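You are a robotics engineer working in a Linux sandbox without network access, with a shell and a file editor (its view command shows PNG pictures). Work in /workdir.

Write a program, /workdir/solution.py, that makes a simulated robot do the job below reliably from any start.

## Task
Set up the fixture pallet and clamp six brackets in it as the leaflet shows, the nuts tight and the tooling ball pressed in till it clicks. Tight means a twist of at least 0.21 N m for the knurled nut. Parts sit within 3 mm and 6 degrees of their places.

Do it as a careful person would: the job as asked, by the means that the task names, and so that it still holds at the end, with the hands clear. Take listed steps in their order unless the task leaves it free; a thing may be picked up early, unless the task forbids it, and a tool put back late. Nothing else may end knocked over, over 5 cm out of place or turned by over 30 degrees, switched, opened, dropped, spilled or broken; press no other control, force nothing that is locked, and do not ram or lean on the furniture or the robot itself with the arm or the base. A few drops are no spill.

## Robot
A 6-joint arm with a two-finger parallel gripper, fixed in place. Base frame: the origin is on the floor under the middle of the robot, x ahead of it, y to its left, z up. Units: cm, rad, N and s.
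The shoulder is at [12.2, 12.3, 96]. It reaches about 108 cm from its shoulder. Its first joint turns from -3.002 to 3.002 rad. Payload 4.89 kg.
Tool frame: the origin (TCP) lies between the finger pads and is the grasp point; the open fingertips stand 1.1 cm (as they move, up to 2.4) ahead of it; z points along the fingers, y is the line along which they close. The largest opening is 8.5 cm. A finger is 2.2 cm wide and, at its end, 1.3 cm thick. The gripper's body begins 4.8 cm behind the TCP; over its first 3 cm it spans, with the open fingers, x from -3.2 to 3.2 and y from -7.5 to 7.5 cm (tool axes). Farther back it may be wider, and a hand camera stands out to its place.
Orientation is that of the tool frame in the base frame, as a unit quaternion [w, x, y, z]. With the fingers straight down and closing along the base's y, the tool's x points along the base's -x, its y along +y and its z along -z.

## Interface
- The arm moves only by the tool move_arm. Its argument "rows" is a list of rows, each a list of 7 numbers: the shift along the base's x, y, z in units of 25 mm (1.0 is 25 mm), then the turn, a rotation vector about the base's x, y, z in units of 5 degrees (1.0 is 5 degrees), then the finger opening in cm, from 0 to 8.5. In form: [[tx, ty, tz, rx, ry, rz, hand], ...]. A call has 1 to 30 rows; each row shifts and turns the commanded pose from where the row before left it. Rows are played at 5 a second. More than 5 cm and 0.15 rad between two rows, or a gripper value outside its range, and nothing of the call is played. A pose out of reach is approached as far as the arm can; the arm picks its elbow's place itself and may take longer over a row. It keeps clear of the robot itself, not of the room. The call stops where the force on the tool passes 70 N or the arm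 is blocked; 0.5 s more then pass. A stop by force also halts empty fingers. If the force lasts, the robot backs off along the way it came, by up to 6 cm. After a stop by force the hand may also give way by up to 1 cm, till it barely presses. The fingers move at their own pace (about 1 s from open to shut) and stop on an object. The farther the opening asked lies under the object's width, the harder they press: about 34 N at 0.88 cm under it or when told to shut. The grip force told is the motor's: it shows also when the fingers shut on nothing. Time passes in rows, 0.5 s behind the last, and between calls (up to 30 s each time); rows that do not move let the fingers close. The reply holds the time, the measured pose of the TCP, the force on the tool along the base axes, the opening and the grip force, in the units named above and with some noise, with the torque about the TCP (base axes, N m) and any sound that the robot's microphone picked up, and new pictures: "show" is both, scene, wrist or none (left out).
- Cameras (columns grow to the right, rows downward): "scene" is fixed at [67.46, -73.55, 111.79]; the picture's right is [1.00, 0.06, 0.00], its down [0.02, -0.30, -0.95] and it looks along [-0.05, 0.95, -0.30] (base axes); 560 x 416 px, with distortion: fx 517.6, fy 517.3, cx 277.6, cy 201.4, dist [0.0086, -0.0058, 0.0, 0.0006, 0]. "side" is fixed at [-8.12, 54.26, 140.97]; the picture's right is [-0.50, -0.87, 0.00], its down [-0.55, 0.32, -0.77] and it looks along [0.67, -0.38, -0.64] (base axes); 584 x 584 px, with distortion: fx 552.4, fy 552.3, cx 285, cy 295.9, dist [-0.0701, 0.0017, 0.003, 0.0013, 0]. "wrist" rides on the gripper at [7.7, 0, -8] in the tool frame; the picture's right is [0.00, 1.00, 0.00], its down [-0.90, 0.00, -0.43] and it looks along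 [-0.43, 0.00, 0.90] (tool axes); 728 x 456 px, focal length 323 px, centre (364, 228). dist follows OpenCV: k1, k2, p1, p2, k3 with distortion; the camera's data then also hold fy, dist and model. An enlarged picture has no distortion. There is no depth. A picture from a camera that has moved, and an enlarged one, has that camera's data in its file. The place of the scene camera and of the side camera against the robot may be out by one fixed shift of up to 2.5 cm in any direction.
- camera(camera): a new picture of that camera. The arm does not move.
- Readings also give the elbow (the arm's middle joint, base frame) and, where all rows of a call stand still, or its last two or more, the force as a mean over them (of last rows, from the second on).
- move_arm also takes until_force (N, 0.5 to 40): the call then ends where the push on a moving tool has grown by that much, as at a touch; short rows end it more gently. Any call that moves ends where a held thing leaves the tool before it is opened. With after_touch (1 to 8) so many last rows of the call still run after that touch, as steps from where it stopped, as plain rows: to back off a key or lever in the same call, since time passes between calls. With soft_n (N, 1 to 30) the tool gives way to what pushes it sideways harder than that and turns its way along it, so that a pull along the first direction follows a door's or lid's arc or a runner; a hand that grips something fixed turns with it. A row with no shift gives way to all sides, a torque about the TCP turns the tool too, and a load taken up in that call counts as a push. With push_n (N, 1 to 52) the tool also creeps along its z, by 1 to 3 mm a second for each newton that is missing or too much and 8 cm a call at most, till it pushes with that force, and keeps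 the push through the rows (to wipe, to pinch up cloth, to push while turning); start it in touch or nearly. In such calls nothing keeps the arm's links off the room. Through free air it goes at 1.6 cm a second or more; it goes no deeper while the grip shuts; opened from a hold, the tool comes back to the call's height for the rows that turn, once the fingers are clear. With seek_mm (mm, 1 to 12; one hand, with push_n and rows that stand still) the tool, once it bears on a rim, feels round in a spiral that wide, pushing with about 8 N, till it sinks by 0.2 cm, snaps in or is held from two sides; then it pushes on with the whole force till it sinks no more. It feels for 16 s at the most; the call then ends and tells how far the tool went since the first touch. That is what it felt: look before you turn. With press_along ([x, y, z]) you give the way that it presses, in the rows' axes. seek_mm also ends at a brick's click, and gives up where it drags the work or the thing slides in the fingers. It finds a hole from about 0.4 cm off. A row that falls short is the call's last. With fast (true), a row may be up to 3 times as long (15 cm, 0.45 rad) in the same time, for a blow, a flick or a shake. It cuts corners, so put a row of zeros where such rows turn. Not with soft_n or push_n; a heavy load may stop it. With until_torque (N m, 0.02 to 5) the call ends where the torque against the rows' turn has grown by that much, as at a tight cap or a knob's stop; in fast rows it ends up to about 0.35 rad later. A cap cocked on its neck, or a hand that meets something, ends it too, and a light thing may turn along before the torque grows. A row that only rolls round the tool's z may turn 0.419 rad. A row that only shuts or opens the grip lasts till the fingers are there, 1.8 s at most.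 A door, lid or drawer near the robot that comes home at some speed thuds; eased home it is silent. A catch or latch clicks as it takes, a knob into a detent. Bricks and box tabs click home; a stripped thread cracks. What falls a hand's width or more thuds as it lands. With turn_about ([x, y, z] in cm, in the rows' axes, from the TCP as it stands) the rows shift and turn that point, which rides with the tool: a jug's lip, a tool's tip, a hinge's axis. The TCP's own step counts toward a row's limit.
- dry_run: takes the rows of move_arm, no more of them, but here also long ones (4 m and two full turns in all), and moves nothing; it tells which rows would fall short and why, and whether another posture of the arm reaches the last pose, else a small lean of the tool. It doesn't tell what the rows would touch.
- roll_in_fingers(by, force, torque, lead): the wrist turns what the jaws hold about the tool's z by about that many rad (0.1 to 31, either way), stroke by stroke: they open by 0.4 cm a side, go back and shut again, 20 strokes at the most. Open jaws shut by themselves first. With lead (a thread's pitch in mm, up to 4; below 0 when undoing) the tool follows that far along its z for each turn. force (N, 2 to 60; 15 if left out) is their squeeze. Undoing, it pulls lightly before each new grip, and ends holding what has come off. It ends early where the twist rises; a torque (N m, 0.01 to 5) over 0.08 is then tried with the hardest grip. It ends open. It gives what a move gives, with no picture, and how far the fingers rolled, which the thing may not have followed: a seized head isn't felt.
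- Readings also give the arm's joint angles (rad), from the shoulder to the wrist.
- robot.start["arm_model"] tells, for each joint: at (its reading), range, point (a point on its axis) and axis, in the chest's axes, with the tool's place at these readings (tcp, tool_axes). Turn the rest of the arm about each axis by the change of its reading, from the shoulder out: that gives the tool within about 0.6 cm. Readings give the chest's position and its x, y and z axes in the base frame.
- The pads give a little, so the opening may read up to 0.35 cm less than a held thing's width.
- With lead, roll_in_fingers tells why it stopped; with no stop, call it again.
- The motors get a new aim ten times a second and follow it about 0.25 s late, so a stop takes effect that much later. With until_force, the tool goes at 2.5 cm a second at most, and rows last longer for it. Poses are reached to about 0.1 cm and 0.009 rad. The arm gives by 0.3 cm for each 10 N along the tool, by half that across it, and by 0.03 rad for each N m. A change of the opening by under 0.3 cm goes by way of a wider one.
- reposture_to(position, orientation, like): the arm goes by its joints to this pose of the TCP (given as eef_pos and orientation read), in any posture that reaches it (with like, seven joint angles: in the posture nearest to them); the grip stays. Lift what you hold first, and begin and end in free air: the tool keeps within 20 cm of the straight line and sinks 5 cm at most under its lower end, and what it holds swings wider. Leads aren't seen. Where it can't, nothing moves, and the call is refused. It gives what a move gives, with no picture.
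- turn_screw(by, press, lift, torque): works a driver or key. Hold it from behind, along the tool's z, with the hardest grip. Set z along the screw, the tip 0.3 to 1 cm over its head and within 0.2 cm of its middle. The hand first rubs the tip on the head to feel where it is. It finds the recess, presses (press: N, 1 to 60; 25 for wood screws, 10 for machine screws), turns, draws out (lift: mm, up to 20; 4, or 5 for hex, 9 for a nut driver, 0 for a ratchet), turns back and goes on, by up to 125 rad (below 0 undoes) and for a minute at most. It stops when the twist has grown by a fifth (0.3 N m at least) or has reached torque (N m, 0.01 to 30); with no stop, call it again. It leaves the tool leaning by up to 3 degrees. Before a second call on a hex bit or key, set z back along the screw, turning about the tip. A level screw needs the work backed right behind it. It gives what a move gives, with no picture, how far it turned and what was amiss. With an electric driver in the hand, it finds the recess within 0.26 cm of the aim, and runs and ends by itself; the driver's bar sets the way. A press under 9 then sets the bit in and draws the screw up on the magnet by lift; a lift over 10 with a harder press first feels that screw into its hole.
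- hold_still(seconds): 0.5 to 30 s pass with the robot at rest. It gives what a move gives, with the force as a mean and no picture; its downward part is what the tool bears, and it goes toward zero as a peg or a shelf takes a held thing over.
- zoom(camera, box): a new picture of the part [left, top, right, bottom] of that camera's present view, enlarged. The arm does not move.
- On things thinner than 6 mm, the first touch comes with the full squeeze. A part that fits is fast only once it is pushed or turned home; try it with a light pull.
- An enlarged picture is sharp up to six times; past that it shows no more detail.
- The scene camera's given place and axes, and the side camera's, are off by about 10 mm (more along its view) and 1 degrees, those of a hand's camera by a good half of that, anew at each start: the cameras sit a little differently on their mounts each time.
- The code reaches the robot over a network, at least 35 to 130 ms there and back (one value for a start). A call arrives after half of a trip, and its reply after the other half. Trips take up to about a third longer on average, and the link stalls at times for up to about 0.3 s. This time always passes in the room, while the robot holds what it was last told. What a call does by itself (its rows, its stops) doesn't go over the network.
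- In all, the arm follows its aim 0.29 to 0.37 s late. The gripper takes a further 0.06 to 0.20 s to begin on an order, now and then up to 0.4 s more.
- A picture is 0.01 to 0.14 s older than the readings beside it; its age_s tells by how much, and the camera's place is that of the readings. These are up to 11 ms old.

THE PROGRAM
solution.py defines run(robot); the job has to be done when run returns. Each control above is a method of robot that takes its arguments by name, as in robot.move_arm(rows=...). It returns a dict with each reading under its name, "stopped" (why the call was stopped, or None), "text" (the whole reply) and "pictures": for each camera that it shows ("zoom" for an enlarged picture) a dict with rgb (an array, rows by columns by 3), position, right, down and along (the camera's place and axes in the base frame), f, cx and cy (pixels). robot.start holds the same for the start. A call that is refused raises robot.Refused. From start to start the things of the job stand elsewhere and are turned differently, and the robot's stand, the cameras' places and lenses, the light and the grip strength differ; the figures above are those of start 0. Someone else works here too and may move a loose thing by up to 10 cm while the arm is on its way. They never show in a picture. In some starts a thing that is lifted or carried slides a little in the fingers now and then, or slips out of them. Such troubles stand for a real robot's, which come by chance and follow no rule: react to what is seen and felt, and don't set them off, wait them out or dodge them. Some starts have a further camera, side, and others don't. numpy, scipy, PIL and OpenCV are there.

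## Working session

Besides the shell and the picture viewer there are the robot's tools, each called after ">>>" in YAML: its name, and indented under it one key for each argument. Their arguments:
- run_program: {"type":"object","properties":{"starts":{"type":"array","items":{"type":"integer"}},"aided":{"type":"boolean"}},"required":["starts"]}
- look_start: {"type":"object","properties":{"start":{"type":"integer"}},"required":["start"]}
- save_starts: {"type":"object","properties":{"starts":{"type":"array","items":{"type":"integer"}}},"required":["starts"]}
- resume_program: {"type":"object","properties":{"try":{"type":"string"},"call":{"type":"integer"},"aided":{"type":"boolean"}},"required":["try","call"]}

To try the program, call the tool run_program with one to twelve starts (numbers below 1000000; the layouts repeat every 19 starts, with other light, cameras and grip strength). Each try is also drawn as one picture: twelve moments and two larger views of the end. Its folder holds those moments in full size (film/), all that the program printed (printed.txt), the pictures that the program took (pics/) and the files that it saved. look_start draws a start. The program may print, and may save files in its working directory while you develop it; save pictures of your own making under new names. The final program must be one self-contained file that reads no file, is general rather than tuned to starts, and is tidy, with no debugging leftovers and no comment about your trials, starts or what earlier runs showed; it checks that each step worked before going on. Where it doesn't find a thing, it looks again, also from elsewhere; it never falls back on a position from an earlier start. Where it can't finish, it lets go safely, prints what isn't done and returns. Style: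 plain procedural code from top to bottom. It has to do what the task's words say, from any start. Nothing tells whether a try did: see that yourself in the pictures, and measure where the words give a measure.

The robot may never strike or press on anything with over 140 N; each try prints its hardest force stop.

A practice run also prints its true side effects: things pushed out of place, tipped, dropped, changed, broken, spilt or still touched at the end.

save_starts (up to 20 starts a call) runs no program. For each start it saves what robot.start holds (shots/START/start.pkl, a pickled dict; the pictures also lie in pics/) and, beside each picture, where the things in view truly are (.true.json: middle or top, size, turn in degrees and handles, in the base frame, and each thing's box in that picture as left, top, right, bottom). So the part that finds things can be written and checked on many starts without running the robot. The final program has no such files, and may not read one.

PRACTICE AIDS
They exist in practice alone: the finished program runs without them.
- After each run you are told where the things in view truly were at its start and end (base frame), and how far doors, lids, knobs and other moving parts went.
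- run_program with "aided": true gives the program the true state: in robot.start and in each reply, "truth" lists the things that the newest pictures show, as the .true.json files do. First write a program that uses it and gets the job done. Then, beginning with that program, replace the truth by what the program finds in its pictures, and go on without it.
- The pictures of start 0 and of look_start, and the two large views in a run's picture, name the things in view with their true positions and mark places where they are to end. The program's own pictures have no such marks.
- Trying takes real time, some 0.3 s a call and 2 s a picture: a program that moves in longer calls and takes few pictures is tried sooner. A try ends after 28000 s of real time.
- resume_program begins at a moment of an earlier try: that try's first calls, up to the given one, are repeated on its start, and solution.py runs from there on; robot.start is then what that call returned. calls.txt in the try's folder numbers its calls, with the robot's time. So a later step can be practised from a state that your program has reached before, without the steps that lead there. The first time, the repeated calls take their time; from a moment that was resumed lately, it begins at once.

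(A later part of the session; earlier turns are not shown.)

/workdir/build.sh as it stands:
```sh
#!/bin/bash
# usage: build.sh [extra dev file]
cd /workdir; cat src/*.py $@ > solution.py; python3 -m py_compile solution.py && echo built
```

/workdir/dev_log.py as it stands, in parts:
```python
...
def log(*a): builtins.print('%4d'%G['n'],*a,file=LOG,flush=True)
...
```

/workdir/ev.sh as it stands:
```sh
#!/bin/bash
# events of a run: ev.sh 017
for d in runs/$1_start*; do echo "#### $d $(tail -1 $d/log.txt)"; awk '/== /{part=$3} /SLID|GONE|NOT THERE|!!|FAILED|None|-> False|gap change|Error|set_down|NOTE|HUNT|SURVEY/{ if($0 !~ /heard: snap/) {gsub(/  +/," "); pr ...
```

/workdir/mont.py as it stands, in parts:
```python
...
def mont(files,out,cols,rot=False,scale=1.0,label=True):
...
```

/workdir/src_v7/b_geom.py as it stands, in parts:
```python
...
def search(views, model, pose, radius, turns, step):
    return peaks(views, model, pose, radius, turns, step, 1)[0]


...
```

>>> run_program:
  starts: [110,111,112,113,114,115,116,117,118,119,120,121]

```text
start 110: the program ran to its end; ended at 1444 s after 593 calls; force stops 0; side effects: none; picture: runs/029_start110/film.png
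truly, at the start (base frame, cm): twin nest middle [64.9, 51.8, 75.7], turned 62.0 degrees; pallet bracket middle [40.7, 55.5, 76.2], turned 17.0 degrees; pallet bracket middle [35.3, 63.3, 75.8], turned -19.0 degrees; strap clamp middle [83.0, 4.5, 74.6], turned 10.0 degrees; thick washer middle [83.1, 20.9, 76.0], turned -45.0 degrees; twin nest middle [77.1, 48.0, 75.7], turned -43.0 degrees; pallet bracket middle [52.0, 78.9, 75.8], turned -79.0 degrees; pallet bracket middle [58.8, 66.5, 75.8], turned -87.0 degrees; strap clamp middle [73.5, 12.2, 74.6], turned 115.0 degrees; thick washer middle [86.6, 17.3, 76.0], turned -45.0 degrees; twin nest middle [85.9, 33.8, 75.7], turned -49.0 degrees; pallet bracket middle [47.6, 62.3, 76.2], turned 4.0 degrees; pallet bracket middle [38.3, 41.7, 75.8], turned -126.0 degrees; strap clamp middle [91.1, 22.9, 74.6], turned 148.0 degrees; thick washer middle [90.2, 13.8, 76.0], turned -45.0 degrees; knurled nut middle [107.6, 30.0, 74.9], turned -40.0 degrees
truly, at the end (base frame, cm): twin nest middle [61.7, 31.3, 77.9], turned -45.0 degrees; pallet bracket middle [66.7, 26.2, 78.8], turned -45.0 degrees; pallet bracket middle [53.2, 39.8, 78.8], turned -45.0 degrees; strap clamp middle [68.5, 24.5, 80.6], turned -45.0 degrees; thick washer middle [61.8, 31.3, 81.5], turned 4.0 degrees; twin nest middle [54.9, 38.1, 77.9], turned -45.0 degrees; pallet bracket middle [60.1, 33.0, 78.8], turned -45.0 degrees; pallet bracket middle [56.6, 36.4, 78.8], turned -45.0 degrees; strap clamp middle [54.9, 38.2, 80.6], turned 135.0 degrees; thick washer middle [55.0, 38.1, 81.5], turned 13.0 degrees; twin nest middle [68.5, 24.5, 77.9], turned -45.0 degrees; pallet bracket middle [63.4, 29.7, 78.8], turned -45.0 degrees; pallet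 bracket middle [70.2, 22.8, 78.8], turned -45.0 degrees; strap clamp middle [61.7, 31.3, 80.6], turned 135.0 degrees; thick washer middle [68.5, 24.5, 81.5], turned 9.0 degrees; knurled nut middle [68.5, 24.5, 82.7], turned -35.0 degrees
All parts are fitted, tight and checked.

start 111: the program ran to its end; ended at 1354 s after 546 calls; force stops 0; side effects: none; picture: runs/029_start111/film.png
truly, at the start (base frame, cm): twin nest middle [58.8, 43.2, 75.7], turned -15.0 degrees; pallet bracket middle [41.5, 19.1, 75.8], turned -106.0 degrees; pallet bracket middle [32.0, 63.8, 75.8], turned -25.0 degrees; strap clamp middle [63.4, 4.4, 74.6], turned 38.0 degrees; thick washer middle [72.5, 10.3, 76.0], turned -45.0 degrees; twin nest middle [63.2, 29.5, 75.7], turned -146.0 degrees; pallet bracket middle [30.1, 43.8, 76.2], turned 9.0 degrees; pallet bracket middle [50.6, 53.2, 75.8], turned -58.0 degrees; strap clamp middle [67.0, -2.0, 74.6], turned 49.0 degrees; thick washer middle [76.0, 6.7, 76.0], turned -45.0 degrees; twin nest middle [76.0, 20.6, 75.7], turned 25.0 degrees; pallet bracket middle [40.0, 47.4, 76.2], turned 82.0 degrees; pallet bracket middle [29.2, 30.8, 75.8], turned -115.0 degrees; strap clamp middle [73.5, -7.5, 74.6], turned 52.0 degrees; thick washer middle [79.5, 3.2, 76.0], turned -45.0 degrees; knurled nut middle [89.3, 21.2, 74.9], turned -132.0 degrees
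truly, at the end (base frame, cm): twin nest middle [51.1, 20.7, 77.9], turned -45.0 degrees; pallet bracket middle [46.1, 25.9, 78.8], turned -45.0 degrees; pallet bracket middle [42.7, 29.2, 78.8], turned -45.0 degrees; strap clamp middle [57.9, 14.0, 80.6], turned -45.0 degrees; thick washer middle [57.9, 13.9, 81.5], turned 12.0 degrees; twin nest middle [57.9, 13.9, 77.9], turned 135.0 degrees; pallet bracket middle [56.2, 15.7, 78.8], turned -45.0 degrees; pallet bracket middle [49.4, 22.4, 78.8], turned -45.0 degrees; strap clamp middle [44.3, 27.6, 80.6], turned -45.0 degrees; thick washer middle [44.3, 27.5, 81.5], turned 9.0 degrees; twin nest middle [44.4, 27.5, 77.9], turned -45.0 degrees; pallet bracket middle [52.8, 19.1, 78.8], turned -45.0 degrees; pallet bracket middle [59.6, 12.3, 78.8], turned -45.0 degrees; strap clamp middle [51.1, 20.8, 80.6], turned 135.0 degrees; thick washer middle [51.1, 20.7, 81.5], turned 6.0 degrees; knurled nut middle [51.1, 20.7, 82.7], turned 71.0 degrees
All parts are fitted, tight and checked.

start 112: the program ran to its end; ended at 1395 s after 606 calls; force stops 0; side effects: none; picture: runs/029_start112/film.png
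truly, at the start (base frame, cm): twin nest middle [61.4, 55.6, 75.7], turned 15.0 degrees; pallet bracket middle [33.9, 56.6, 76.2], turned 39.0 degrees; pallet bracket middle [61.0, 70.2, 75.8], turned -48.0 degrees; strap clamp middle [69.2, 12.5, 74.6], turned 57.0 degrees; thick washer middle [76.0, 20.9, 76.0], turned -45.0 degrees; twin nest middle [68.9, 45.6, 75.7], turned -46.0 degrees; pallet bracket middle [22.1, 52.0, 75.8], turned -112.0 degrees; pallet bracket middle [39.3, 36.1, 75.8], turned 31.0 degrees; strap clamp middle [74.0, 2.5, 74.6], turned 44.0 degrees; thick washer middle [79.5, 17.3, 76.0], turned -45.0 degrees; twin nest middle [74.3, 33.5, 75.7], turned -98.0 degrees; pallet bracket middle [39.0, 48.7, 76.2], turned -42.0 degrees; pallet bracket middle [42.0, 57.3, 76.2], turned 98.0 degrees; strap clamp middle [84.6, 4.4, 74.6], turned -152.0 degrees; thick washer middle [83.1, 13.8, 76.0], turned -45.0 degrees; knurled nut middle [78.9, 7.5, 74.9], turned 115.0 degrees
truly, at the end (base frame, cm): twin nest middle [61.5, 24.6, 77.9], turned -45.0 degrees; pallet bracket middle [59.7, 26.3, 78.8], turned -45.0 degrees; pallet bracket middle [46.2, 39.9, 78.8], turned -45.0 degrees; strap clamp middle [54.8, 31.3, 80.6], turned -45.0 degrees; thick washer middle [54.6, 31.3, 81.5], turned 5.0 degrees; twin nest middle [54.7, 31.4, 77.9], turned -45.0 degrees; pallet bracket middle [63.2, 22.9, 78.8], turned -45.0 degrees; pallet bracket middle [53.0, 33.0, 78.8], turned -45.0 degrees; strap clamp middle [47.8, 38.2, 80.6], turned -45.0 degrees; thick washer middle [61.4, 24.6, 81.5], turned 6.0 degrees; twin nest middle [47.9, 38.2, 77.9], turned -45.0 degrees; pallet bracket middle [49.6, 36.5, 78.8], turned -45.0 degrees; pallet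 bracket middle [56.4, 29.7, 78.8], turned -45.0 degrees; strap clamp middle [61.4, 24.6, 80.6], turned 135.0 degrees; thick washer middle [47.8, 38.1, 81.5], turned 9.0 degrees; knurled nut middle [47.9, 38.1, 82.7], turned 2.0 degrees
All parts are fitted, tight and checked.

start 113: the program ran to its end; ended at 1520 s after 680 calls; force stops 0; side effects: none; picture: runs/029_start113/film.png
truly, at the start (base frame, cm): twin nest middle [56.2, 36.4, 75.7], turned -163.0 degrees; pallet bracket middle [53.2, 52.7, 75.8], turned -89.0 degrees; pallet bracket middle [32.2, 54.0, 75.8], turned -85.0 degrees; strap clamp middle [84.4, 4.4, 74.6], turned -12.0 degrees; thick washer middle [72.5, 3.2, 76.0], turned -45.0 degrees; twin nest middle [62.0, 24.4, 75.7], turned 61.0 degrees; pallet bracket middle [21.4, 31.3, 75.8], turned 69.0 degrees; pallet bracket middle [33.2, 39.0, 76.2], turned 170.0 degrees; strap clamp middle [66.7, -4.2, 74.6], turned 31.0 degrees; thick washer middle [76.0, -0.3, 76.0], turned -45.0 degrees; twin nest middle [69.4, 14.7, 75.7], turned 140.0 degrees; pallet bracket middle [35.4, 31.0, 76.2], turned -42.0 degrees; pallet bracket middle [22.5, 46.2, 75.8], turned -65.0 degrees; strap clamp middle [71.8, -14.5, 74.6], turned -22.0 degrees; thick washer middle [79.6, -3.9, 76.0], turned -45.0 degrees; knurled nut middle [49.0, 5.2, 74.9], turned -29.0 degrees
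truly, at the end (base frame, cm): twin nest middle [44.3, 20.5, 77.9], turned 135.0 degrees; pallet bracket middle [52.8, 12.0, 78.8], turned -45.0 degrees; pallet bracket middle [42.6, 22.2, 78.8], turned -45.0 degrees; strap clamp middle [57.9, 7.0, 80.6], turned -45.0 degrees; thick washer middle [44.3, 20.4, 81.5], turned 6.0 degrees; twin nest middle [51.1, 13.7, 77.9], turned 135.0 degrees; pallet bracket middle [59.6, 5.2, 78.8], turned -45.0 degrees; pallet bracket middle [56.2, 8.6, 78.8], turned -45.0 degrees; strap clamp middle [51.2, 13.7, 80.6], turned -45.0 degrees; thick washer middle [51.2, 13.6, 81.5], turned 12.0 degrees; twin nest middle [57.9, 6.9, 77.9], turned 135.0 degrees; pallet bracket middle [49.4, 15.4, 78.8], turned -45.0 degrees; pallet bracket middle [46.0, 18.8, 78.8], turned -45.0 degrees; strap clamp middle [44.3, 20.5, 80.6], turned -45.0 degrees; thick washer middle [57.9, 6.9, 81.5], turned 24.0 degrees; knurled nut middle [44.3, 20.4, 82.7], turned 162.0 degrees
All parts are fitted, tight and checked.

start 114: the program ran to its end; ended at 1797 s after 784 calls; force stops 0; side effects: none; picture: runs/029_start114/film.png
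truly, at the start (base frame, cm): twin nest middle [58.6, 34.2, 75.7], turned 135.0 degrees; pallet bracket middle [29.7, 47.9, 75.8], turned 128.0 degrees; pallet bracket middle [33.3, 27.7, 76.2], turned 109.0 degrees; strap clamp middle [68.6, -12.5, 74.6], turned 57.0 degrees; thick washer middle [76.0, -0.3, 76.0], turned -45.0 degrees; twin nest middle [66.2, 21.0, 75.7], turned -26.0 degrees; pallet bracket middle [44.6, 31.9, 76.2], turned 158.0 degrees; pallet bracket middle [23.9, 40.2, 75.8], turned 111.0 degrees; strap clamp middle [86.5, -13.9, 74.6], turned -73.0 degrees; thick washer middle [79.6, -3.9, 76.0], turned -45.0 degrees; twin nest middle [80.3, 14.6, 75.7], turned 117.0 degrees; pallet bracket middle [48.2, 53.9, 75.8], turned 47.0 degrees; pallet bracket middle [50.1, 44.7, 75.8], turned 128.0 degrees; strap clamp middle [75.8, -18.5, 74.6], turned -165.0 degrees; thick washer middle [83.1, -7.4, 76.0], turned -45.0 degrees; knurled nut middle [59.4, -7.9, 74.9], turned 163.0 degrees
truly, at the end (base frame, cm): twin nest middle [47.9, 16.9, 77.9], turned 135.0 degrees; pallet bracket middle [46.2, 18.5, 78.8], turned -45.0 degrees; pallet bracket middle [49.6, 15.2, 78.8], turned -44.0 degrees; strap clamp middle [47.9, 16.9, 80.6], turned -45.0 degrees; thick washer middle [47.9, 16.9, 81.5], turned 7.0 degrees; twin nest middle [61.5, 3.4, 77.9], turned -45.0 degrees; pallet bracket middle [53.1, 11.8, 78.8], turned -45.0 degrees; pallet bracket middle [63.2, 1.7, 78.8], turned -45.0 degrees; strap clamp middle [61.6, 3.3, 80.6], turned -45.0 degrees; thick washer middle [54.6, 10.1, 81.5], turned 12.0 degrees; twin nest middle [54.7, 10.1, 77.9], turned 135.0 degrees; pallet bracket middle [59.8, 5.1, 78.8], turned -45.0 degrees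; pallet bracket middle [56.4, 8.4, 78.8], turned -45.0 degrees; strap clamp middle [54.8, 10.1, 80.6], turned 135.0 degrees; thick washer middle [61.5, 3.3, 81.5], turned 21.0 degrees; knurled nut middle [54.7, 10.1, 82.7], turned 6.0 degrees
All parts are fitted, tight and checked.

start 115: the program ran to its end; ended at 1382 s after 591 calls; force stops 0; side effects: none; picture: runs/029_start115/film.png
truly, at the start (base frame, cm): twin nest middle [63.1, 40.8, 75.7], turned 61.0 degrees; pallet bracket middle [31.8, 53.8, 75.8], turned -147.0 degrees; pallet bracket middle [44.3, 65.5, 75.8], turned -109.0 degrees; strap clamp middle [73.4, 6.1, 74.6], turned -4.0 degrees; thick washer middle [79.5, 10.3, 76.0], turned -45.0 degrees; twin nest middle [70.7, 29.7, 75.7], turned -31.0 degrees; pallet bracket middle [38.2, 40.9, 76.2], turned 127.0 degrees; pallet bracket middle [59.3, 52.8, 75.8], turned -83.0 degrees; strap clamp middle [75.9, 21.0, 74.6], turned 78.0 degrees; thick washer middle [83.1, 6.7, 76.0], turned -45.0 degrees; twin nest middle [85.9, 25.1, 75.7], turned 142.0 degrees; pallet bracket middle [24.4, 46.5, 75.8], turned -106.0 degrees; pallet bracket middle [46.0, 46.6, 76.2], turned -120.0 degrees; strap clamp middle [81.9, -6.9, 74.6], turned 166.0 degrees; thick washer middle [86.6, 3.2, 76.0], turned -45.0 degrees; knurled nut middle [94.9, 5.3, 74.9], turned 29.0 degrees
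truly, at the end (base frame, cm): twin nest middle [51.4, 27.5, 77.9], turned -45.0 degrees; pallet bracket middle [66.7, 12.2, 78.8], turned -45.0 degrees; pallet bracket middle [49.7, 29.2, 78.8], turned -45.0 degrees; strap clamp middle [51.4, 27.4, 80.6], turned -45.0 degrees; thick washer middle [51.4, 27.5, 81.5], turned 10.0 degrees; twin nest middle [65.0, 14.0, 77.9], turned -45.0 degrees; pallet bracket middle [53.1, 25.8, 78.8], turned -45.0 degrees; pallet bracket middle [56.5, 22.4, 78.8], turned -45.0 degrees; strap clamp middle [58.1, 20.7, 80.6], turned -45.0 degrees; thick washer middle [58.2, 20.7, 81.5], turned 7.0 degrees; twin nest middle [58.2, 20.7, 77.9], turned 135.0 degrees; pallet bracket middle [63.2, 15.7, 78.8], turned -45.0 degrees; pallet bracket middle [59.9, 19.0, 78.8], turned -45.0 degrees; strap clamp middle [65.0, 14.0, 80.6], turned 135.0 degrees; thick washer middle [64.9, 14.0, 81.5], turned 6.0 degrees; knurled nut middle [58.2, 20.7, 82.7], turned -72.0 degrees
All parts are fitted, tight and checked.

start 116: the program ran to its end; ended at 1470 s after 635 calls; force stops 0; side effects: none; picture: runs/029_start116/film.png
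truly, at the start (base frame, cm): twin nest middle [64.7, 57.3, 75.7], turned -47.0 degrees; pallet bracket middle [38.3, 42.0, 75.8], turned -122.0 degrees; pallet bracket middle [46.0, 35.5, 75.8], turned -165.0 degrees; strap clamp middle [58.9, 21.0, 74.6], turned -53.0 degrees; thick washer middle [79.5, 24.4, 76.0], turned -45.0 degrees; twin nest middle [72.7, 47.7, 75.7], turned -44.0 degrees; pallet bracket middle [38.4, 57.6, 76.2], turned -54.0 degrees; pallet bracket middle [23.1, 59.7, 75.8], turned 153.0 degrees; strap clamp middle [86.7, 8.3, 74.6], turned 59.0 degrees; thick washer middle [83.1, 20.9, 76.0], turned -45.0 degrees; twin nest middle [99.2, 28.2, 75.7], turned -32.0 degrees; pallet bracket middle [59.7, 66.3, 75.8], turned -132.0 degrees; pallet bracket middle [36.8, 72.2, 75.8], turned -173.0 degrees; strap clamp middle [71.9, 16.1, 74.6], turned -159.0 degrees; thick washer middle [86.6, 17.3, 76.0], turned -45.0 degrees; knurled nut middle [83.2, 49.3, 74.9], turned 174.0 degrees
truly, at the end (base frame, cm): twin nest middle [58.2, 34.9, 77.9], turned 135.0 degrees; pallet bracket middle [63.3, 29.8, 78.8], turned -45.0 degrees; pallet bracket middle [53.1, 39.9, 78.8], turned -45.0 degrees; strap clamp middle [64.9, 28.0, 80.6], turned -45.0 degrees; thick washer middle [58.1, 34.9, 81.5], turned 7.0 degrees; twin nest middle [51.4, 41.6, 77.9], turned -45.0 degrees; pallet bracket middle [59.8, 33.2, 78.8], turned -45.0 degrees; pallet bracket middle [56.5, 36.6, 78.8], turned -45.0 degrees; strap clamp middle [58.1, 34.9, 80.6], turned -45.0 degrees; thick washer middle [65.0, 28.1, 81.5], turned 4.0 degrees; twin nest middle [64.9, 28.1, 77.9], turned -45.0 degrees; pallet bracket middle [66.6, 26.4, 78.8], turned -45.0 degrees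; pallet bracket middle [49.7, 43.3, 78.8], turned -45.0 degrees; strap clamp middle [51.4, 41.6, 80.6], turned 135.0 degrees; thick washer middle [51.4, 41.6, 81.5], turned 12.0 degrees; knurled nut middle [65.0, 28.1, 82.7], turned 12.0 degrees
All parts are fitted, tight and checked.

start 117: the program ran to its end; ended at 1386 s after 564 calls; force stops 0; side effects: none; picture: runs/029_start117/film.png
truly, at the start (base frame, cm): twin nest middle [62.2, 47.7, 75.7], turned 138.0 degrees; pallet bracket middle [39.7, 55.7, 76.2], turned 127.0 degrees; pallet bracket middle [34.5, 64.2, 75.8], turned -98.0 degrees; strap clamp middle [70.6, 10.0, 74.6], turned 41.0 degrees; thick washer middle [79.5, 17.3, 76.0], turned -45.0 degrees; twin nest middle [73.2, 42.4, 75.7], turned -60.0 degrees; pallet bracket middle [63.3, 56.7, 75.8], turned 45.0 degrees; pallet bracket middle [55.1, 63.5, 75.8], turned -170.0 degrees; strap clamp middle [75.7, 5.6, 74.6], turned 37.0 degrees; thick washer middle [83.1, 13.8, 76.0], turned -45.0 degrees; twin nest middle [107.0, 32.0, 75.7], turned -94.0 degrees; pallet bracket middle [36.7, 46.5, 76.2], turned 31.0 degrees; pallet bracket middle [41.6, 31.6, 75.8], turned 34.0 degrees; strap clamp middle [79.5, 31.4, 74.6], turned 5.0 degrees; thick washer middle [86.6, 10.3, 76.0], turned -45.0 degrees; knurled nut middle [83.9, 23.3, 74.9], turned -26.0 degrees
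truly, at the end (base frame, cm): twin nest middle [51.4, 34.6, 77.9], turned 135.0 degrees; pallet bracket middle [56.5, 29.6, 78.8], turned -45.0 degrees; pallet bracket middle [53.1, 32.9, 78.8], turned -45.0 degrees; strap clamp middle [65.0, 21.0, 80.6], turned -45.0 degrees; thick washer middle [58.1, 27.8, 81.5], turned 7.0 degrees; twin nest middle [58.2, 27.8, 77.9], turned -45.0 degrees; pallet bracket middle [49.7, 36.3, 78.8], turned -45.0 degrees; pallet bracket middle [59.9, 26.1, 78.8], turned -45.0 degrees; strap clamp middle [58.2, 27.7, 80.6], turned -45.0 degrees; thick washer middle [51.4, 34.6, 81.5], turned 11.0 degrees; twin nest middle [64.9, 21.0, 77.9], turned -45.0 degrees; pallet bracket middle [63.2, 22.7, 78.8], turned -45.0 degrees; pallet bracket middle [66.6, 19.3, 78.8], turned -45.0 degrees; strap clamp middle [51.4, 34.6, 80.6], turned -45.0 degrees; thick washer middle [64.9, 21.0, 81.5], turned 12.0 degrees; knurled nut middle [51.4, 34.6, 82.7], turned -169.0 degrees
All parts are fitted, tight and checked.

start 118: the program ran to its end; ended at 1219 s after 532 calls; force stops 0; side effects: none; picture: runs/029_start118/film.png
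truly, at the start (base frame, cm): twin nest middle [64.3, 56.1, 75.7], turned 122.0 degrees; pallet bracket middle [35.4, 59.4, 76.2], turned -50.0 degrees; pallet bracket middle [31.3, 66.5, 75.8], turned 158.0 degrees; strap clamp middle [73.7, 14.4, 74.6], turned 11.0 degrees; thick washer middle [79.5, 24.4, 76.0], turned -45.0 degrees; twin nest middle [72.3, 46.7, 75.7], turned -58.0 degrees; pallet bracket middle [54.7, 72.1, 75.8], turned -166.0 degrees; pallet bracket middle [41.9, 80.4, 75.8], turned -6.0 degrees; strap clamp middle [78.8, 5.3, 74.6], turned -27.0 degrees; thick washer middle [83.1, 20.9, 76.0], turned -45.0 degrees; twin nest middle [82.7, 36.8, 75.7], turned 34.0 degrees; pallet bracket middle [36.2, 45.1, 75.8], turned 44.0 degrees; pallet bracket middle [25.6, 62.4, 75.8], turned 49.0 degrees; strap clamp middle [85.3, 10.4, 74.6], turned 2.0 degrees; thick washer middle [86.6, 17.3, 76.0], turned -45.0 degrees; knurled nut middle [62.6, 44.8, 74.9], turned -118.0 degrees
truly, at the end (base frame, cm): twin nest middle [58.2, 34.9, 77.9], turned 135.0 degrees; pallet bracket middle [59.9, 33.2, 78.8], turned -45.0 degrees; pallet bracket middle [56.5, 36.6, 78.8], turned -45.0 degrees; strap clamp middle [51.4, 41.7, 80.6], turned -45.0 degrees; thick washer middle [58.2, 34.8, 81.5], turned 9.0 degrees; twin nest middle [65.0, 28.1, 77.9], turned -45.0 degrees; pallet bracket middle [63.3, 29.9, 78.8], turned -45.0 degrees; pallet bracket middle [49.7, 43.4, 78.8], turned -45.0 degrees; strap clamp middle [65.0, 28.0, 80.6], turned -45.0 degrees; thick washer middle [65.0, 28.1, 81.5], turned 10.0 degrees; twin nest middle [51.4, 41.7, 77.9], turned 135.0 degrees; pallet bracket middle [66.7, 26.5, 78.8], turned -45.0 degrees; pallet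 bracket middle [53.1, 40.0, 78.8], turned -45.0 degrees; strap clamp middle [58.2, 34.8, 80.6], turned -45.0 degrees; thick washer middle [51.4, 41.6, 81.5], turned 10.0 degrees; knurled nut middle [51.4, 41.7, 82.7], turned 76.0 degrees
All parts are fitted, tight and checked.

start 119: the program ran to its end; ended at 1569 s after 622 calls; force stops 0; side effects: none; picture: runs/029_start119/film.png
truly, at the start (base frame, cm): twin nest middle [57.0, 59.4, 75.7], turned -145.0 degrees; pallet bracket middle [53.5, 71.3, 75.8], turned 144.0 degrees; pallet bracket middle [45.3, 55.0, 75.8], turned 134.0 degrees; strap clamp middle [58.0, 22.8, 74.6], turned -43.0 degrees; thick washer middle [76.0, 27.9, 76.0], turned -45.0 degrees; twin nest middle [67.3, 52.7, 75.7], turned -43.0 degrees; pallet bracket middle [35.1, 59.6, 76.2], turned -45.0 degrees; pallet bracket middle [25.4, 68.8, 75.8], turned 130.0 degrees; strap clamp middle [72.0, 17.9, 74.6], turned 66.0 degrees; thick washer middle [79.5, 24.4, 76.0], turned -45.0 degrees; twin nest middle [74.3, 41.8, 75.7], turned -57.0 degrees; pallet bracket middle [33.1, 75.1, 75.8], turned -40.0 degrees; pallet bracket middle [26.1, 57.9, 75.8], turned -138.0 degrees; strap clamp middle [75.1, 11.6, 74.6], turned 43.0 degrees; thick washer middle [83.1, 20.9, 76.0], turned -45.0 degrees; knurled nut middle [81.5, 36.1, 74.9], turned -27.0 degrees
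truly, at the end (base frame, cm): twin nest middle [54.6, 38.4, 77.9], turned 135.0 degrees; pallet bracket middle [59.8, 33.3, 78.8], turned -45.0 degrees; pallet bracket middle [53.0, 40.2, 78.8], turned -45.0 degrees; strap clamp middle [61.5, 31.6, 80.6], turned -45.0 degrees; thick washer middle [47.9, 45.1, 81.5], turned 7.0 degrees; twin nest middle [61.4, 31.6, 77.9], turned -45.0 degrees; pallet bracket middle [49.6, 43.5, 78.8], turned -45.0 degrees; pallet bracket middle [63.1, 29.9, 78.8], turned -45.0 degrees; strap clamp middle [47.9, 45.2, 80.6], turned -45.0 degrees; thick washer middle [54.6, 38.3, 81.5], turned 10.0 degrees; twin nest middle [47.8, 45.2, 77.9], turned -45.0 degrees; pallet bracket middle [46.1, 46.9, 78.8], turned -45.0 degrees; pallet bracket middle [56.3, 36.8, 78.8], turned -45.0 degrees; strap clamp middle [54.7, 38.5, 80.6], turned -45.0 degrees; thick washer middle [61.4, 31.6, 81.5], turned -45.0 degrees; knurled nut middle [47.9, 45.2, 82.7], turned -162.0 degrees
All parts are fitted, tight and checked.

start 120: the program ran to its end; ended at 1559 s after 649 calls; force stops 0; side effects: none; picture: runs/029_start120/film.png
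truly, at the start (base frame, cm): twin nest middle [51.5, 53.2, 75.7], turned -115.0 degrees; pallet bracket middle [23.6, 50.7, 75.8], turned 23.0 degrees; pallet bracket middle [35.1, 64.6, 76.2], turned 124.0 degrees; strap clamp middle [64.8, 16.1, 74.6], turned -171.0 degrees; thick washer middle [72.5, 24.4, 76.0], turned -45.0 degrees; twin nest middle [66.2, 47.4, 75.7], turned 52.0 degrees; pallet bracket middle [27.6, 57.3, 76.2], turned -88.0 degrees; pallet bracket middle [52.9, 66.1, 75.8], turned 91.0 degrees; strap clamp middle [80.0, 26.7, 74.6], turned -88.0 degrees; thick washer middle [76.0, 20.9, 76.0], turned -45.0 degrees; twin nest middle [76.8, 39.2, 75.7], turned 135.0 degrees; pallet bracket middle [35.4, 52.3, 76.2], turned -42.0 degrees; pallet bracket middle [41.4, 59.3, 76.2], turned -133.0 degrees; strap clamp middle [74.3, 9.7, 74.6], turned -136.0 degrees; thick washer middle [79.5, 17.3, 76.0], turned -45.0 degrees; knurled nut middle [87.3, 23.0, 74.9], turned 31.0 degrees
truly, at the end (base frame, cm): twin nest middle [51.2, 34.9, 77.9], turned -45.0 degrees; pallet bracket middle [49.5, 36.6, 78.8], turned -45.0 degrees; pallet bracket middle [56.3, 29.8, 78.8], turned -45.0 degrees; strap clamp middle [44.3, 41.6, 80.6], turned 135.0 degrees; thick washer middle [57.9, 28.1, 81.5], turned -53.0 degrees; twin nest middle [57.9, 28.1, 77.9], turned -45.0 degrees; pallet bracket middle [46.1, 40.0, 78.8], turned -45.0 degrees; pallet bracket middle [42.7, 43.4, 78.8], turned -45.0 degrees; strap clamp middle [51.2, 34.9, 80.6], turned 135.0 degrees; thick washer middle [51.1, 34.8, 81.5], turned 4.0 degrees; twin nest middle [44.4, 41.7, 77.9], turned 135.0 degrees; pallet bracket middle [52.8, 33.1, 78.8], turned -45.0 degrees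; pallet bracket middle [59.7, 26.4, 78.8], turned -45.0 degrees; strap clamp middle [57.9, 28.0, 80.6], turned 135.0 degrees; thick washer middle [44.3, 41.6, 81.5], turned 10.0 degrees; knurled nut middle [44.3, 41.7, 82.7], turned -106.0 degrees
All parts are fitted, tight and checked.

start 121: the program ran to its end; ended at 1260 s after 544 calls; force stops 0; side effects: none; picture: runs/029_start121/film.png
truly, at the start (base frame, cm): twin nest middle [53.0, 46.2, 75.7], turned -37.0 degrees; pallet bracket middle [28.0, 65.0, 75.8], turned 97.0 degrees; pallet bracket middle [32.8, 46.7, 76.2], turned 61.0 degrees; strap clamp middle [65.0, 11.9, 74.6], turned 33.0 degrees; thick washer middle [72.5, 17.3, 76.0], turned -45.0 degrees; twin nest middle [65.4, 39.4, 75.7], turned 154.0 degrees; pallet bracket middle [18.1, 53.4, 75.8], turned 121.0 degrees; pallet bracket middle [38.8, 69.1, 75.8], turned -142.0 degrees; strap clamp middle [69.5, 7.4, 74.6], turned 45.0 degrees; thick washer middle [76.0, 13.8, 76.0], turned -45.0 degrees; twin nest middle [78.2, 30.1, 75.7], turned 7.0 degrees; pallet bracket middle [45.9, 62.8, 75.8], turned -57.0 degrees; pallet bracket middle [52.0, 58.9, 75.8], turned -150.0 degrees; strap clamp middle [72.4, -0.3, 74.6], turned 151.0 degrees; thick washer middle [79.6, 10.2, 76.0], turned -43.0 degrees; knurled nut middle [92.7, 24.5, 74.9], turned 23.0 degrees
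truly, at the end (base frame, cm): twin nest middle [44.3, 34.6, 77.9], turned -45.0 degrees; pallet bracket middle [49.5, 29.5, 78.8], turned -45.0 degrees; pallet bracket middle [59.7, 19.3, 78.8], turned -45.0 degrees; strap clamp middle [57.9, 21.0, 80.6], turned -45.0 degrees; thick washer middle [57.9, 21.0, 81.5], turned 7.0 degrees; twin nest middle [57.9, 21.0, 77.9], turned 136.0 degrees; pallet bracket middle [52.9, 26.1, 78.8], turned -45.0 degrees; pallet bracket middle [56.2, 22.7, 78.8], turned -44.0 degrees; strap clamp middle [51.1, 27.8, 80.6], turned -45.0 degrees; thick washer middle [51.1, 27.8, 81.5], turned 9.0 degrees; twin nest middle [51.1, 27.8, 77.9], turned -45.0 degrees; pallet bracket middle [46.0, 32.8, 78.8], turned -45.0 degrees; pallet bracket middle [42.6, 36.2, 78.8], turned -45.0 degrees; strap clamp middle [44.3, 34.6, 80.6], turned 135.0 degrees; thick washer middle [44.3, 34.5, 81.5], turned 9.0 degrees; knurled nut middle [44.3, 34.6, 82.7], turned -104.0 degrees
All parts are fitted, tight and checked.
```

```bash
cd /workdir; grep -h THREAD runs/029*/log.txt | awk '{print $3}' | sort | uniq -c; grep -h THREAD runs/029*/log.txt | sed 's/.*dz \([-0-9.]*\).*/\1/' | sort -n | tr '\n' ' '; echo; python3 - <<'E'
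import re,glob
T=[]
for f in sorted(glob.glob('runs/029*/log.txt')):
    L=open(f).read().split('\n')
    for i,l in enumerate(L):
        if 'THREAD True' in l:
            j=i+1;t=0
            while 'ROLL' in L[j]: t+=float(re.search(r'rolled: ([\d.]+)',L[j])[1]); j+=1
            T.append((round(t,1),'rose' in L[j-1]))
print(sorted(t for t,_ in T),all(r for _,r in T))
E
./ev.sh 029 100 | grep -v "set_down\|SURVEY [0-9]*s <>" | grep "####\|gap change\|NOT THERE\|GONE\|NOTE\|False" | grep -v "lacking" | cut -c1-90
```

```text
     36 True
-0.07 -0.06 -0.06 -0.05 -0.05 -0.05 -0.05 -0.05 -0.05 -0.05 -0.05 -0.05 -0.05 -0.05 -0.04 -0.04 -0.04 -0.04 -0.03 -0.03 -0.03 -0.03 -0.03 -0.03 -0.03 -0.03 -0.03 -0.03 -0.03 -0.03 -0.02 -0.02 -0.02 -0.02 -0.02 -0.01 
[32.0, 32.0, 32.0, 32.0, 32.1, 32.1, 32.1, 32.2, 32.2, 32.2, 32.2, 32.2, 32.2, 32.3, 32.3, 32.3, 32.3, 32.3, 32.3, 32.3, 32.4, 32.4, 32.4, 32.4, 32.4, 32.4, 32.4, 32.5, 32.5, 32.5, 32.5, 32.7, 32.7, 32.7, 33.0, 33.2] True
#### runs/029_start110  593 END real 1616 {'holder': 1}
 99 NOTE closed to 0.01 <nest>
 101 NOTE close_on failed <nest>
 101 pick -> False gap 3.2 <nest>
 104 look nest NOT THERE [-12.2 16.7 -2.2 y107] 0.00  <nest>
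 123 pick -> False gap 8.51 <nest>
 544 held 0.48 [ 0.15 -0. 0.03 0.06 4.87 0.23] NOTE poor <nut>
#### runs/029_start111  546 END real 1547 {'holder': 1}
#### runs/029_start112  606 END real 1618 {'holder': 1}
 55 look strap NOT THERE [-48.6 0.2 -2.2 y93] 0.57  <>
#### runs/029_start113  680 END real 1744 {'holder': 1}
 332 insert -> False gap 5.77 <bracket>
#### runs/029_start114  784 END real 2018 {'holder': 1}
 58 look nut NOT THERE [-59.8 -2.0 -2.2 y45] 0.32  <>
 150 gap change 5.75 5.14 at [-35.4 26.5 4.5 y-88 t180] <bracket>
 150 pick -> False gap 5.14 <bracket>
 295 gap change 5.8 4.66 at [-44.3 9.1 13.6 y-6 t170] <bracket>
 657 look nut NOT THERE [-59.4 1.6 -2.2 y45] 0.27  <nut>
 721 gap change 1.61 1.24 at [34.0 17.9 4.6 y-151 t180] <ball>
 724 NOTE gap drift 1.61 1.24 <ball>
 724 held GONE gap 1.24 <ball>
 738 gap change 1.57 1.25 at [33.0 18.0 4.7 y-150 t180] <ball>
 741 NOTE gap drift 1.57 1.25 <ball>
 741 held GONE gap 1.25 <ball>
 756 gap change 1.59 1.27 at [32.6 18.0 4.6 y-151 t180] <ball>
 759 NOTE gap drift 1.59 1.27 <ball>
 759 held GONE gap 1.27 <ball>
#### runs/029_start115  591 END real 1600 {'holder': 1}
#### runs/029_start116  635 END real 1619 {'holder': 1}
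 81 look nest NOT THERE [-11.3 20.4 -2.2 y178] 0.03  <nest>
 100 pick -> False gap 8.46 <nest>
#### runs/029_start117  564 END real 1559 {'holder': 1}
#### runs/029_start118  532 END real 1378 {'holder': 1}
 306 NOTE descent stop [ 0.09 -0.06 0.19 0.11 0. -0.27] [-0.2, 0.3, 0.9] [0.06, -0.01, -0.
#### runs/029_start119  622 END real 1779 {'holder': 1}
 80 gap change 1.63 0.01 at [-9.7 13.5 8.4 y-112 t179] <nest>
 80 insert -> False gap 0.01 <nest>
 124 look nest NOT THERE [0.4 16.2 -2.2 y1] 0.07  <nest>
 129 NOTE closed to 0.0 <nest>
 131 NOTE close_on failed <nest>
 131 pick -> False gap 3.22 <nest>
 134 look nest NOT THERE [0.4 16.2 -2.2 y1] 0.10  <nest>
 153 pick -> False gap 8.52 <nest>
 502 gap change 2.89 0.01 at [0.1 10.1 8.3 y-90 t180] <nut>
 502 insert -> False gap 0.01 <nut>
#### runs/029_start120  649 END real 1778 {'holder': 1}
 49 look washer NOT THERE [22.4 7.7 -2.1 y45] 0.54  <>
 53 look washer NOT THERE [-48.4 1.6 -1.4 y45] 0.28  <>
 166 NOTE closed to 0.0 <bracket>
 168 NOTE close_on failed <bracket>
 168 pick -> False gap 7.34 <bracket>
 211 look bracket NOT THERE [-30.7 -8.4 -2.2 y68] 0.01  <bracket>
 230 pick -> False gap 8.53 <bracket>
#### runs/029_start121  544 END real 1467 {'holder': 1}
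```

```bash
cd /workdir; awk '$1>=712' runs/029_start114/log.txt | sed 's/  */ /g' | cut -c1-140; python3 - <<'E'
import glob,cv2
from mont import mont
fs=sorted(glob.glob('runs/029_start114/[zd]07*ball*.jpg'),key=lambda f:f.split('/')[-1][1:])
ims=[]
for f in fs:
    im=cv2.resize(cv2.imread(f),(320,200)); cv2.putText(im,f.split('/')[-1][1:-4],(2,14),0,0.5,(255,0,255),1); ims.append(im)
mont(ims,'m.png',4)
E
grep -n '"ball"' src/g_pick.py src/c_models.py; grep -H "gap change 1\.[56].*" runs/02[0-9]*/log.txt | grep -v " 0\.0[0-9]* at" | cut -c6-100
```

```text
 712 seat nut [-0.04 -0. -0.01 0. 0. -0. ] 0.68 
 712 == ball [33.8 18.0 -2.2 y45] to [4.8 6.0 0.3 y90] sim 1684 real 1928
 715 look ball [33.9 18.0 -2.2 y45] 0.88 moved [ 0.02 -0.02 0. -0. ] 
 721 gap change 1.61 1.24 at [34.0 17.9 4.6 y-151 t180]
 721 set_down at [32.8 18.0 -2.2 y29] lean -0 1s
 724 NOTE gap drift 1.61 1.24
 724 held GONE gap 1.24
 727 == ball [32.8 18.0 -2.2 y29] to [4.8 6.0 0.3 y90] sim 1711 real 1948
 730 look ball [33.0 18.0 -2.2 y29] 0.86 moved [ 0.11 -0.14 0. -0. ] 
 738 gap change 1.57 1.25 at [33.0 18.0 4.7 y-150 t180]
 738 set_down at [32.8 18.0 -2.2 y30] lean -0 0s
 741 NOTE gap drift 1.57 1.25
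 741 held GONE gap 1.25
 744 == ball [32.8 18.0 -2.2 y30] to [4.8 6.0 0.3 y90] sim 1737 real 1967
 747 look ball [32.6 18.0 -2.2 y30] 0.86 moved [-0.15 0.13 0. -0. ] 
 756 gap change 1.59 1.27 at [32.6 18.0 4.6 y-151 t180]
 756 set_down at [32.8 18.0 -2.2 y30] lean 0 0s
 759 NOTE gap drift 1.59 1.27
 759 held GONE gap 1.27
 762 == ball [32.8 18.0 -2.2 y30] to [4.8 6.0 0.3 y90] sim 1763 real 1987
 765 look ball [32.8 18.0 -2.2 y30] 0.91 moved [ 0.04 0.02 0. -0. ] 
 775 held 0.78 [-0.03 -0.06 0.09 0.19 0.04 -0.05] 
 778 lower 8 True from [0.01 0.01] to [ 0.03 -0.03 0.31 0.1 -0.21 0.01] [1.6, -0.3, -2.3]
 779 !! move_arm stopped in row 13: the force on the tool changed by as much as was ask ['heard: snap'] [62.22, 10.94, 80.33] 1.58 [0.3, -0.
 783 seat ball [-0.01 -0.01 -0.02 0. 0. 0. ] 0.81 
 784 END real 2018 {'holder': 1}
src/g_pick.py:18:         "ball": [(ANY, 1.57, (0, 0, 1.9), 0.46, 1.42, True), (ANY, 1.57, (0, 0, 1.9), 0.8, 0.15, False),
src/c_models.py:119:          "washer": washer_model(), "nut": nut_model(), "ball": ball_model(), "holder": holder_model(),
src/c_models.py:122:        "nut": (3.0, 3.0, 1.8), "ball": (1.6, 1.6, 4.3), "holder": (4.0, 4.0, 2.0)}
src/c_models.py:124:ROUND = ("washer", "nut", "ball", "holder")
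src/c_models.py:131:         "ball": [((0, 0, -1), 0), ((1, 0, 0), 0), ((-1, 0, 0), 0)]}
020_start44/log.txt: 594      gap change 1.61 1.27 at [37.2 10.2 4.6 y-139 t180]
022_start51/log.txt:  72      gap change 1.64 1.0 at [10.8 20.7 13.6 y-131 t180]
022_start57/log.txt: 606      gap change 1.61 1.25 at [33.9 18.0 4.7 y-151 t180]
029_start114/log.txt: 721      gap change 1.61 1.24 at [34.0 17.9 4.6 y-151 t180]
029_start114/log.txt: 738      gap change 1.57 1.25 at [33.0 18.0 4.7 y-150 t180]
029_start114/log.txt: 756      gap change 1.59 1.27 at [32.6 18.0 4.6 y-151 t180]
```

View /workdir/m.png

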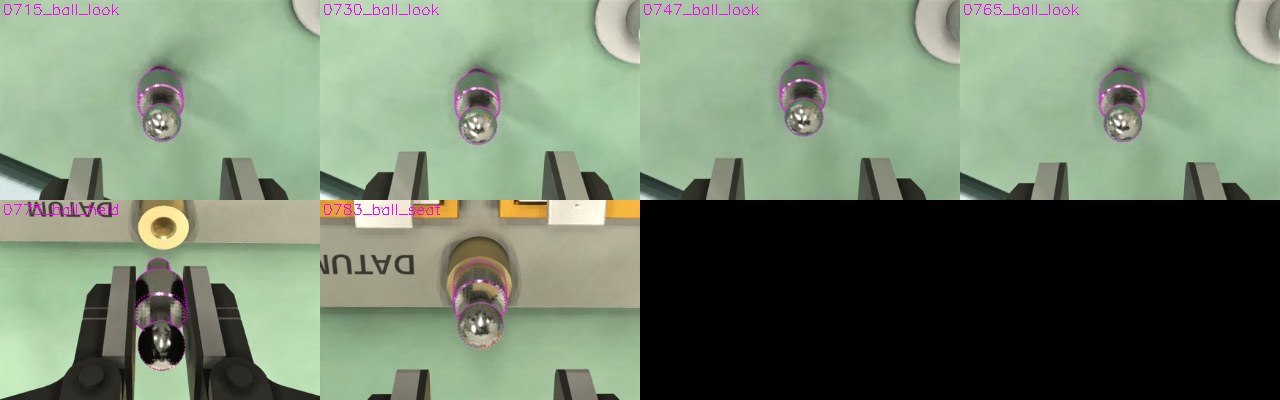

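```bash
cd /workdir && ./build.sh && wc -l solution.py && awk 'length>120' solution.py | head && python3 -c "import ast;ast.parse(open('solution.py').read())" && grep -n -i -E "open\(|imwrite|pickle|truth|debug|dev_|start [0-9]|trial" solution.py | head -20
```

```text
built
1881 solution.py
301:        def misses(trial):
303:                                   for (view, pose), m in zip(scene_of(trial), matches)])
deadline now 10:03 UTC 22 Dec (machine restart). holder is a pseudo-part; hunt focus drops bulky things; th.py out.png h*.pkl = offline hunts
run 019 (sabotage: ~5 deliberate drops per start, mostly over the pallet): 0/12 finished; starts used now also 19,23,24,31,35,36,37
TODO after 019: A keep hand out of leaflet (false candidates -> 70/100 N stops); B ball likeness weak (.52 true, .5 false on washers); C finger lands on white plate corner; D bracket model needs bores for side fits;
 E turning over loops (19: no spot); F on-pallet drops (strap on brackets, washer in gaps); black/red sample decoys; route carries beside the pallet.  evs.sh RUN START = terse events
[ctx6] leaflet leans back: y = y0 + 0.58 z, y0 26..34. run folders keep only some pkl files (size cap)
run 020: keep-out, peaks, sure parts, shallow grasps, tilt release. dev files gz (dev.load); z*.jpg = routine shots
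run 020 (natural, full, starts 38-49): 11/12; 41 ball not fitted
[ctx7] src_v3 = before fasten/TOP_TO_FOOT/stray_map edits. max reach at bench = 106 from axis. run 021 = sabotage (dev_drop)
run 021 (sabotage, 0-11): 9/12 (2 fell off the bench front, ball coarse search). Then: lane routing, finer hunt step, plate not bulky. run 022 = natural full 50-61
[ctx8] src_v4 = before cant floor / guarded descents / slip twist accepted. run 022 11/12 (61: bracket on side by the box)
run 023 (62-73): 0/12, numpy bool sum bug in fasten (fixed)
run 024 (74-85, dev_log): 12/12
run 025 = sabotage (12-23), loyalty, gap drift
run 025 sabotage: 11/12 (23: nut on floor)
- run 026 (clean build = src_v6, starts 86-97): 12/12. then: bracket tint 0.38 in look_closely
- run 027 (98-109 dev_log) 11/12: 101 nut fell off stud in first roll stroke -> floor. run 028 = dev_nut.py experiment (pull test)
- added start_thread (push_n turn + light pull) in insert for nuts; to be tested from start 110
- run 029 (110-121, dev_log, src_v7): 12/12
```

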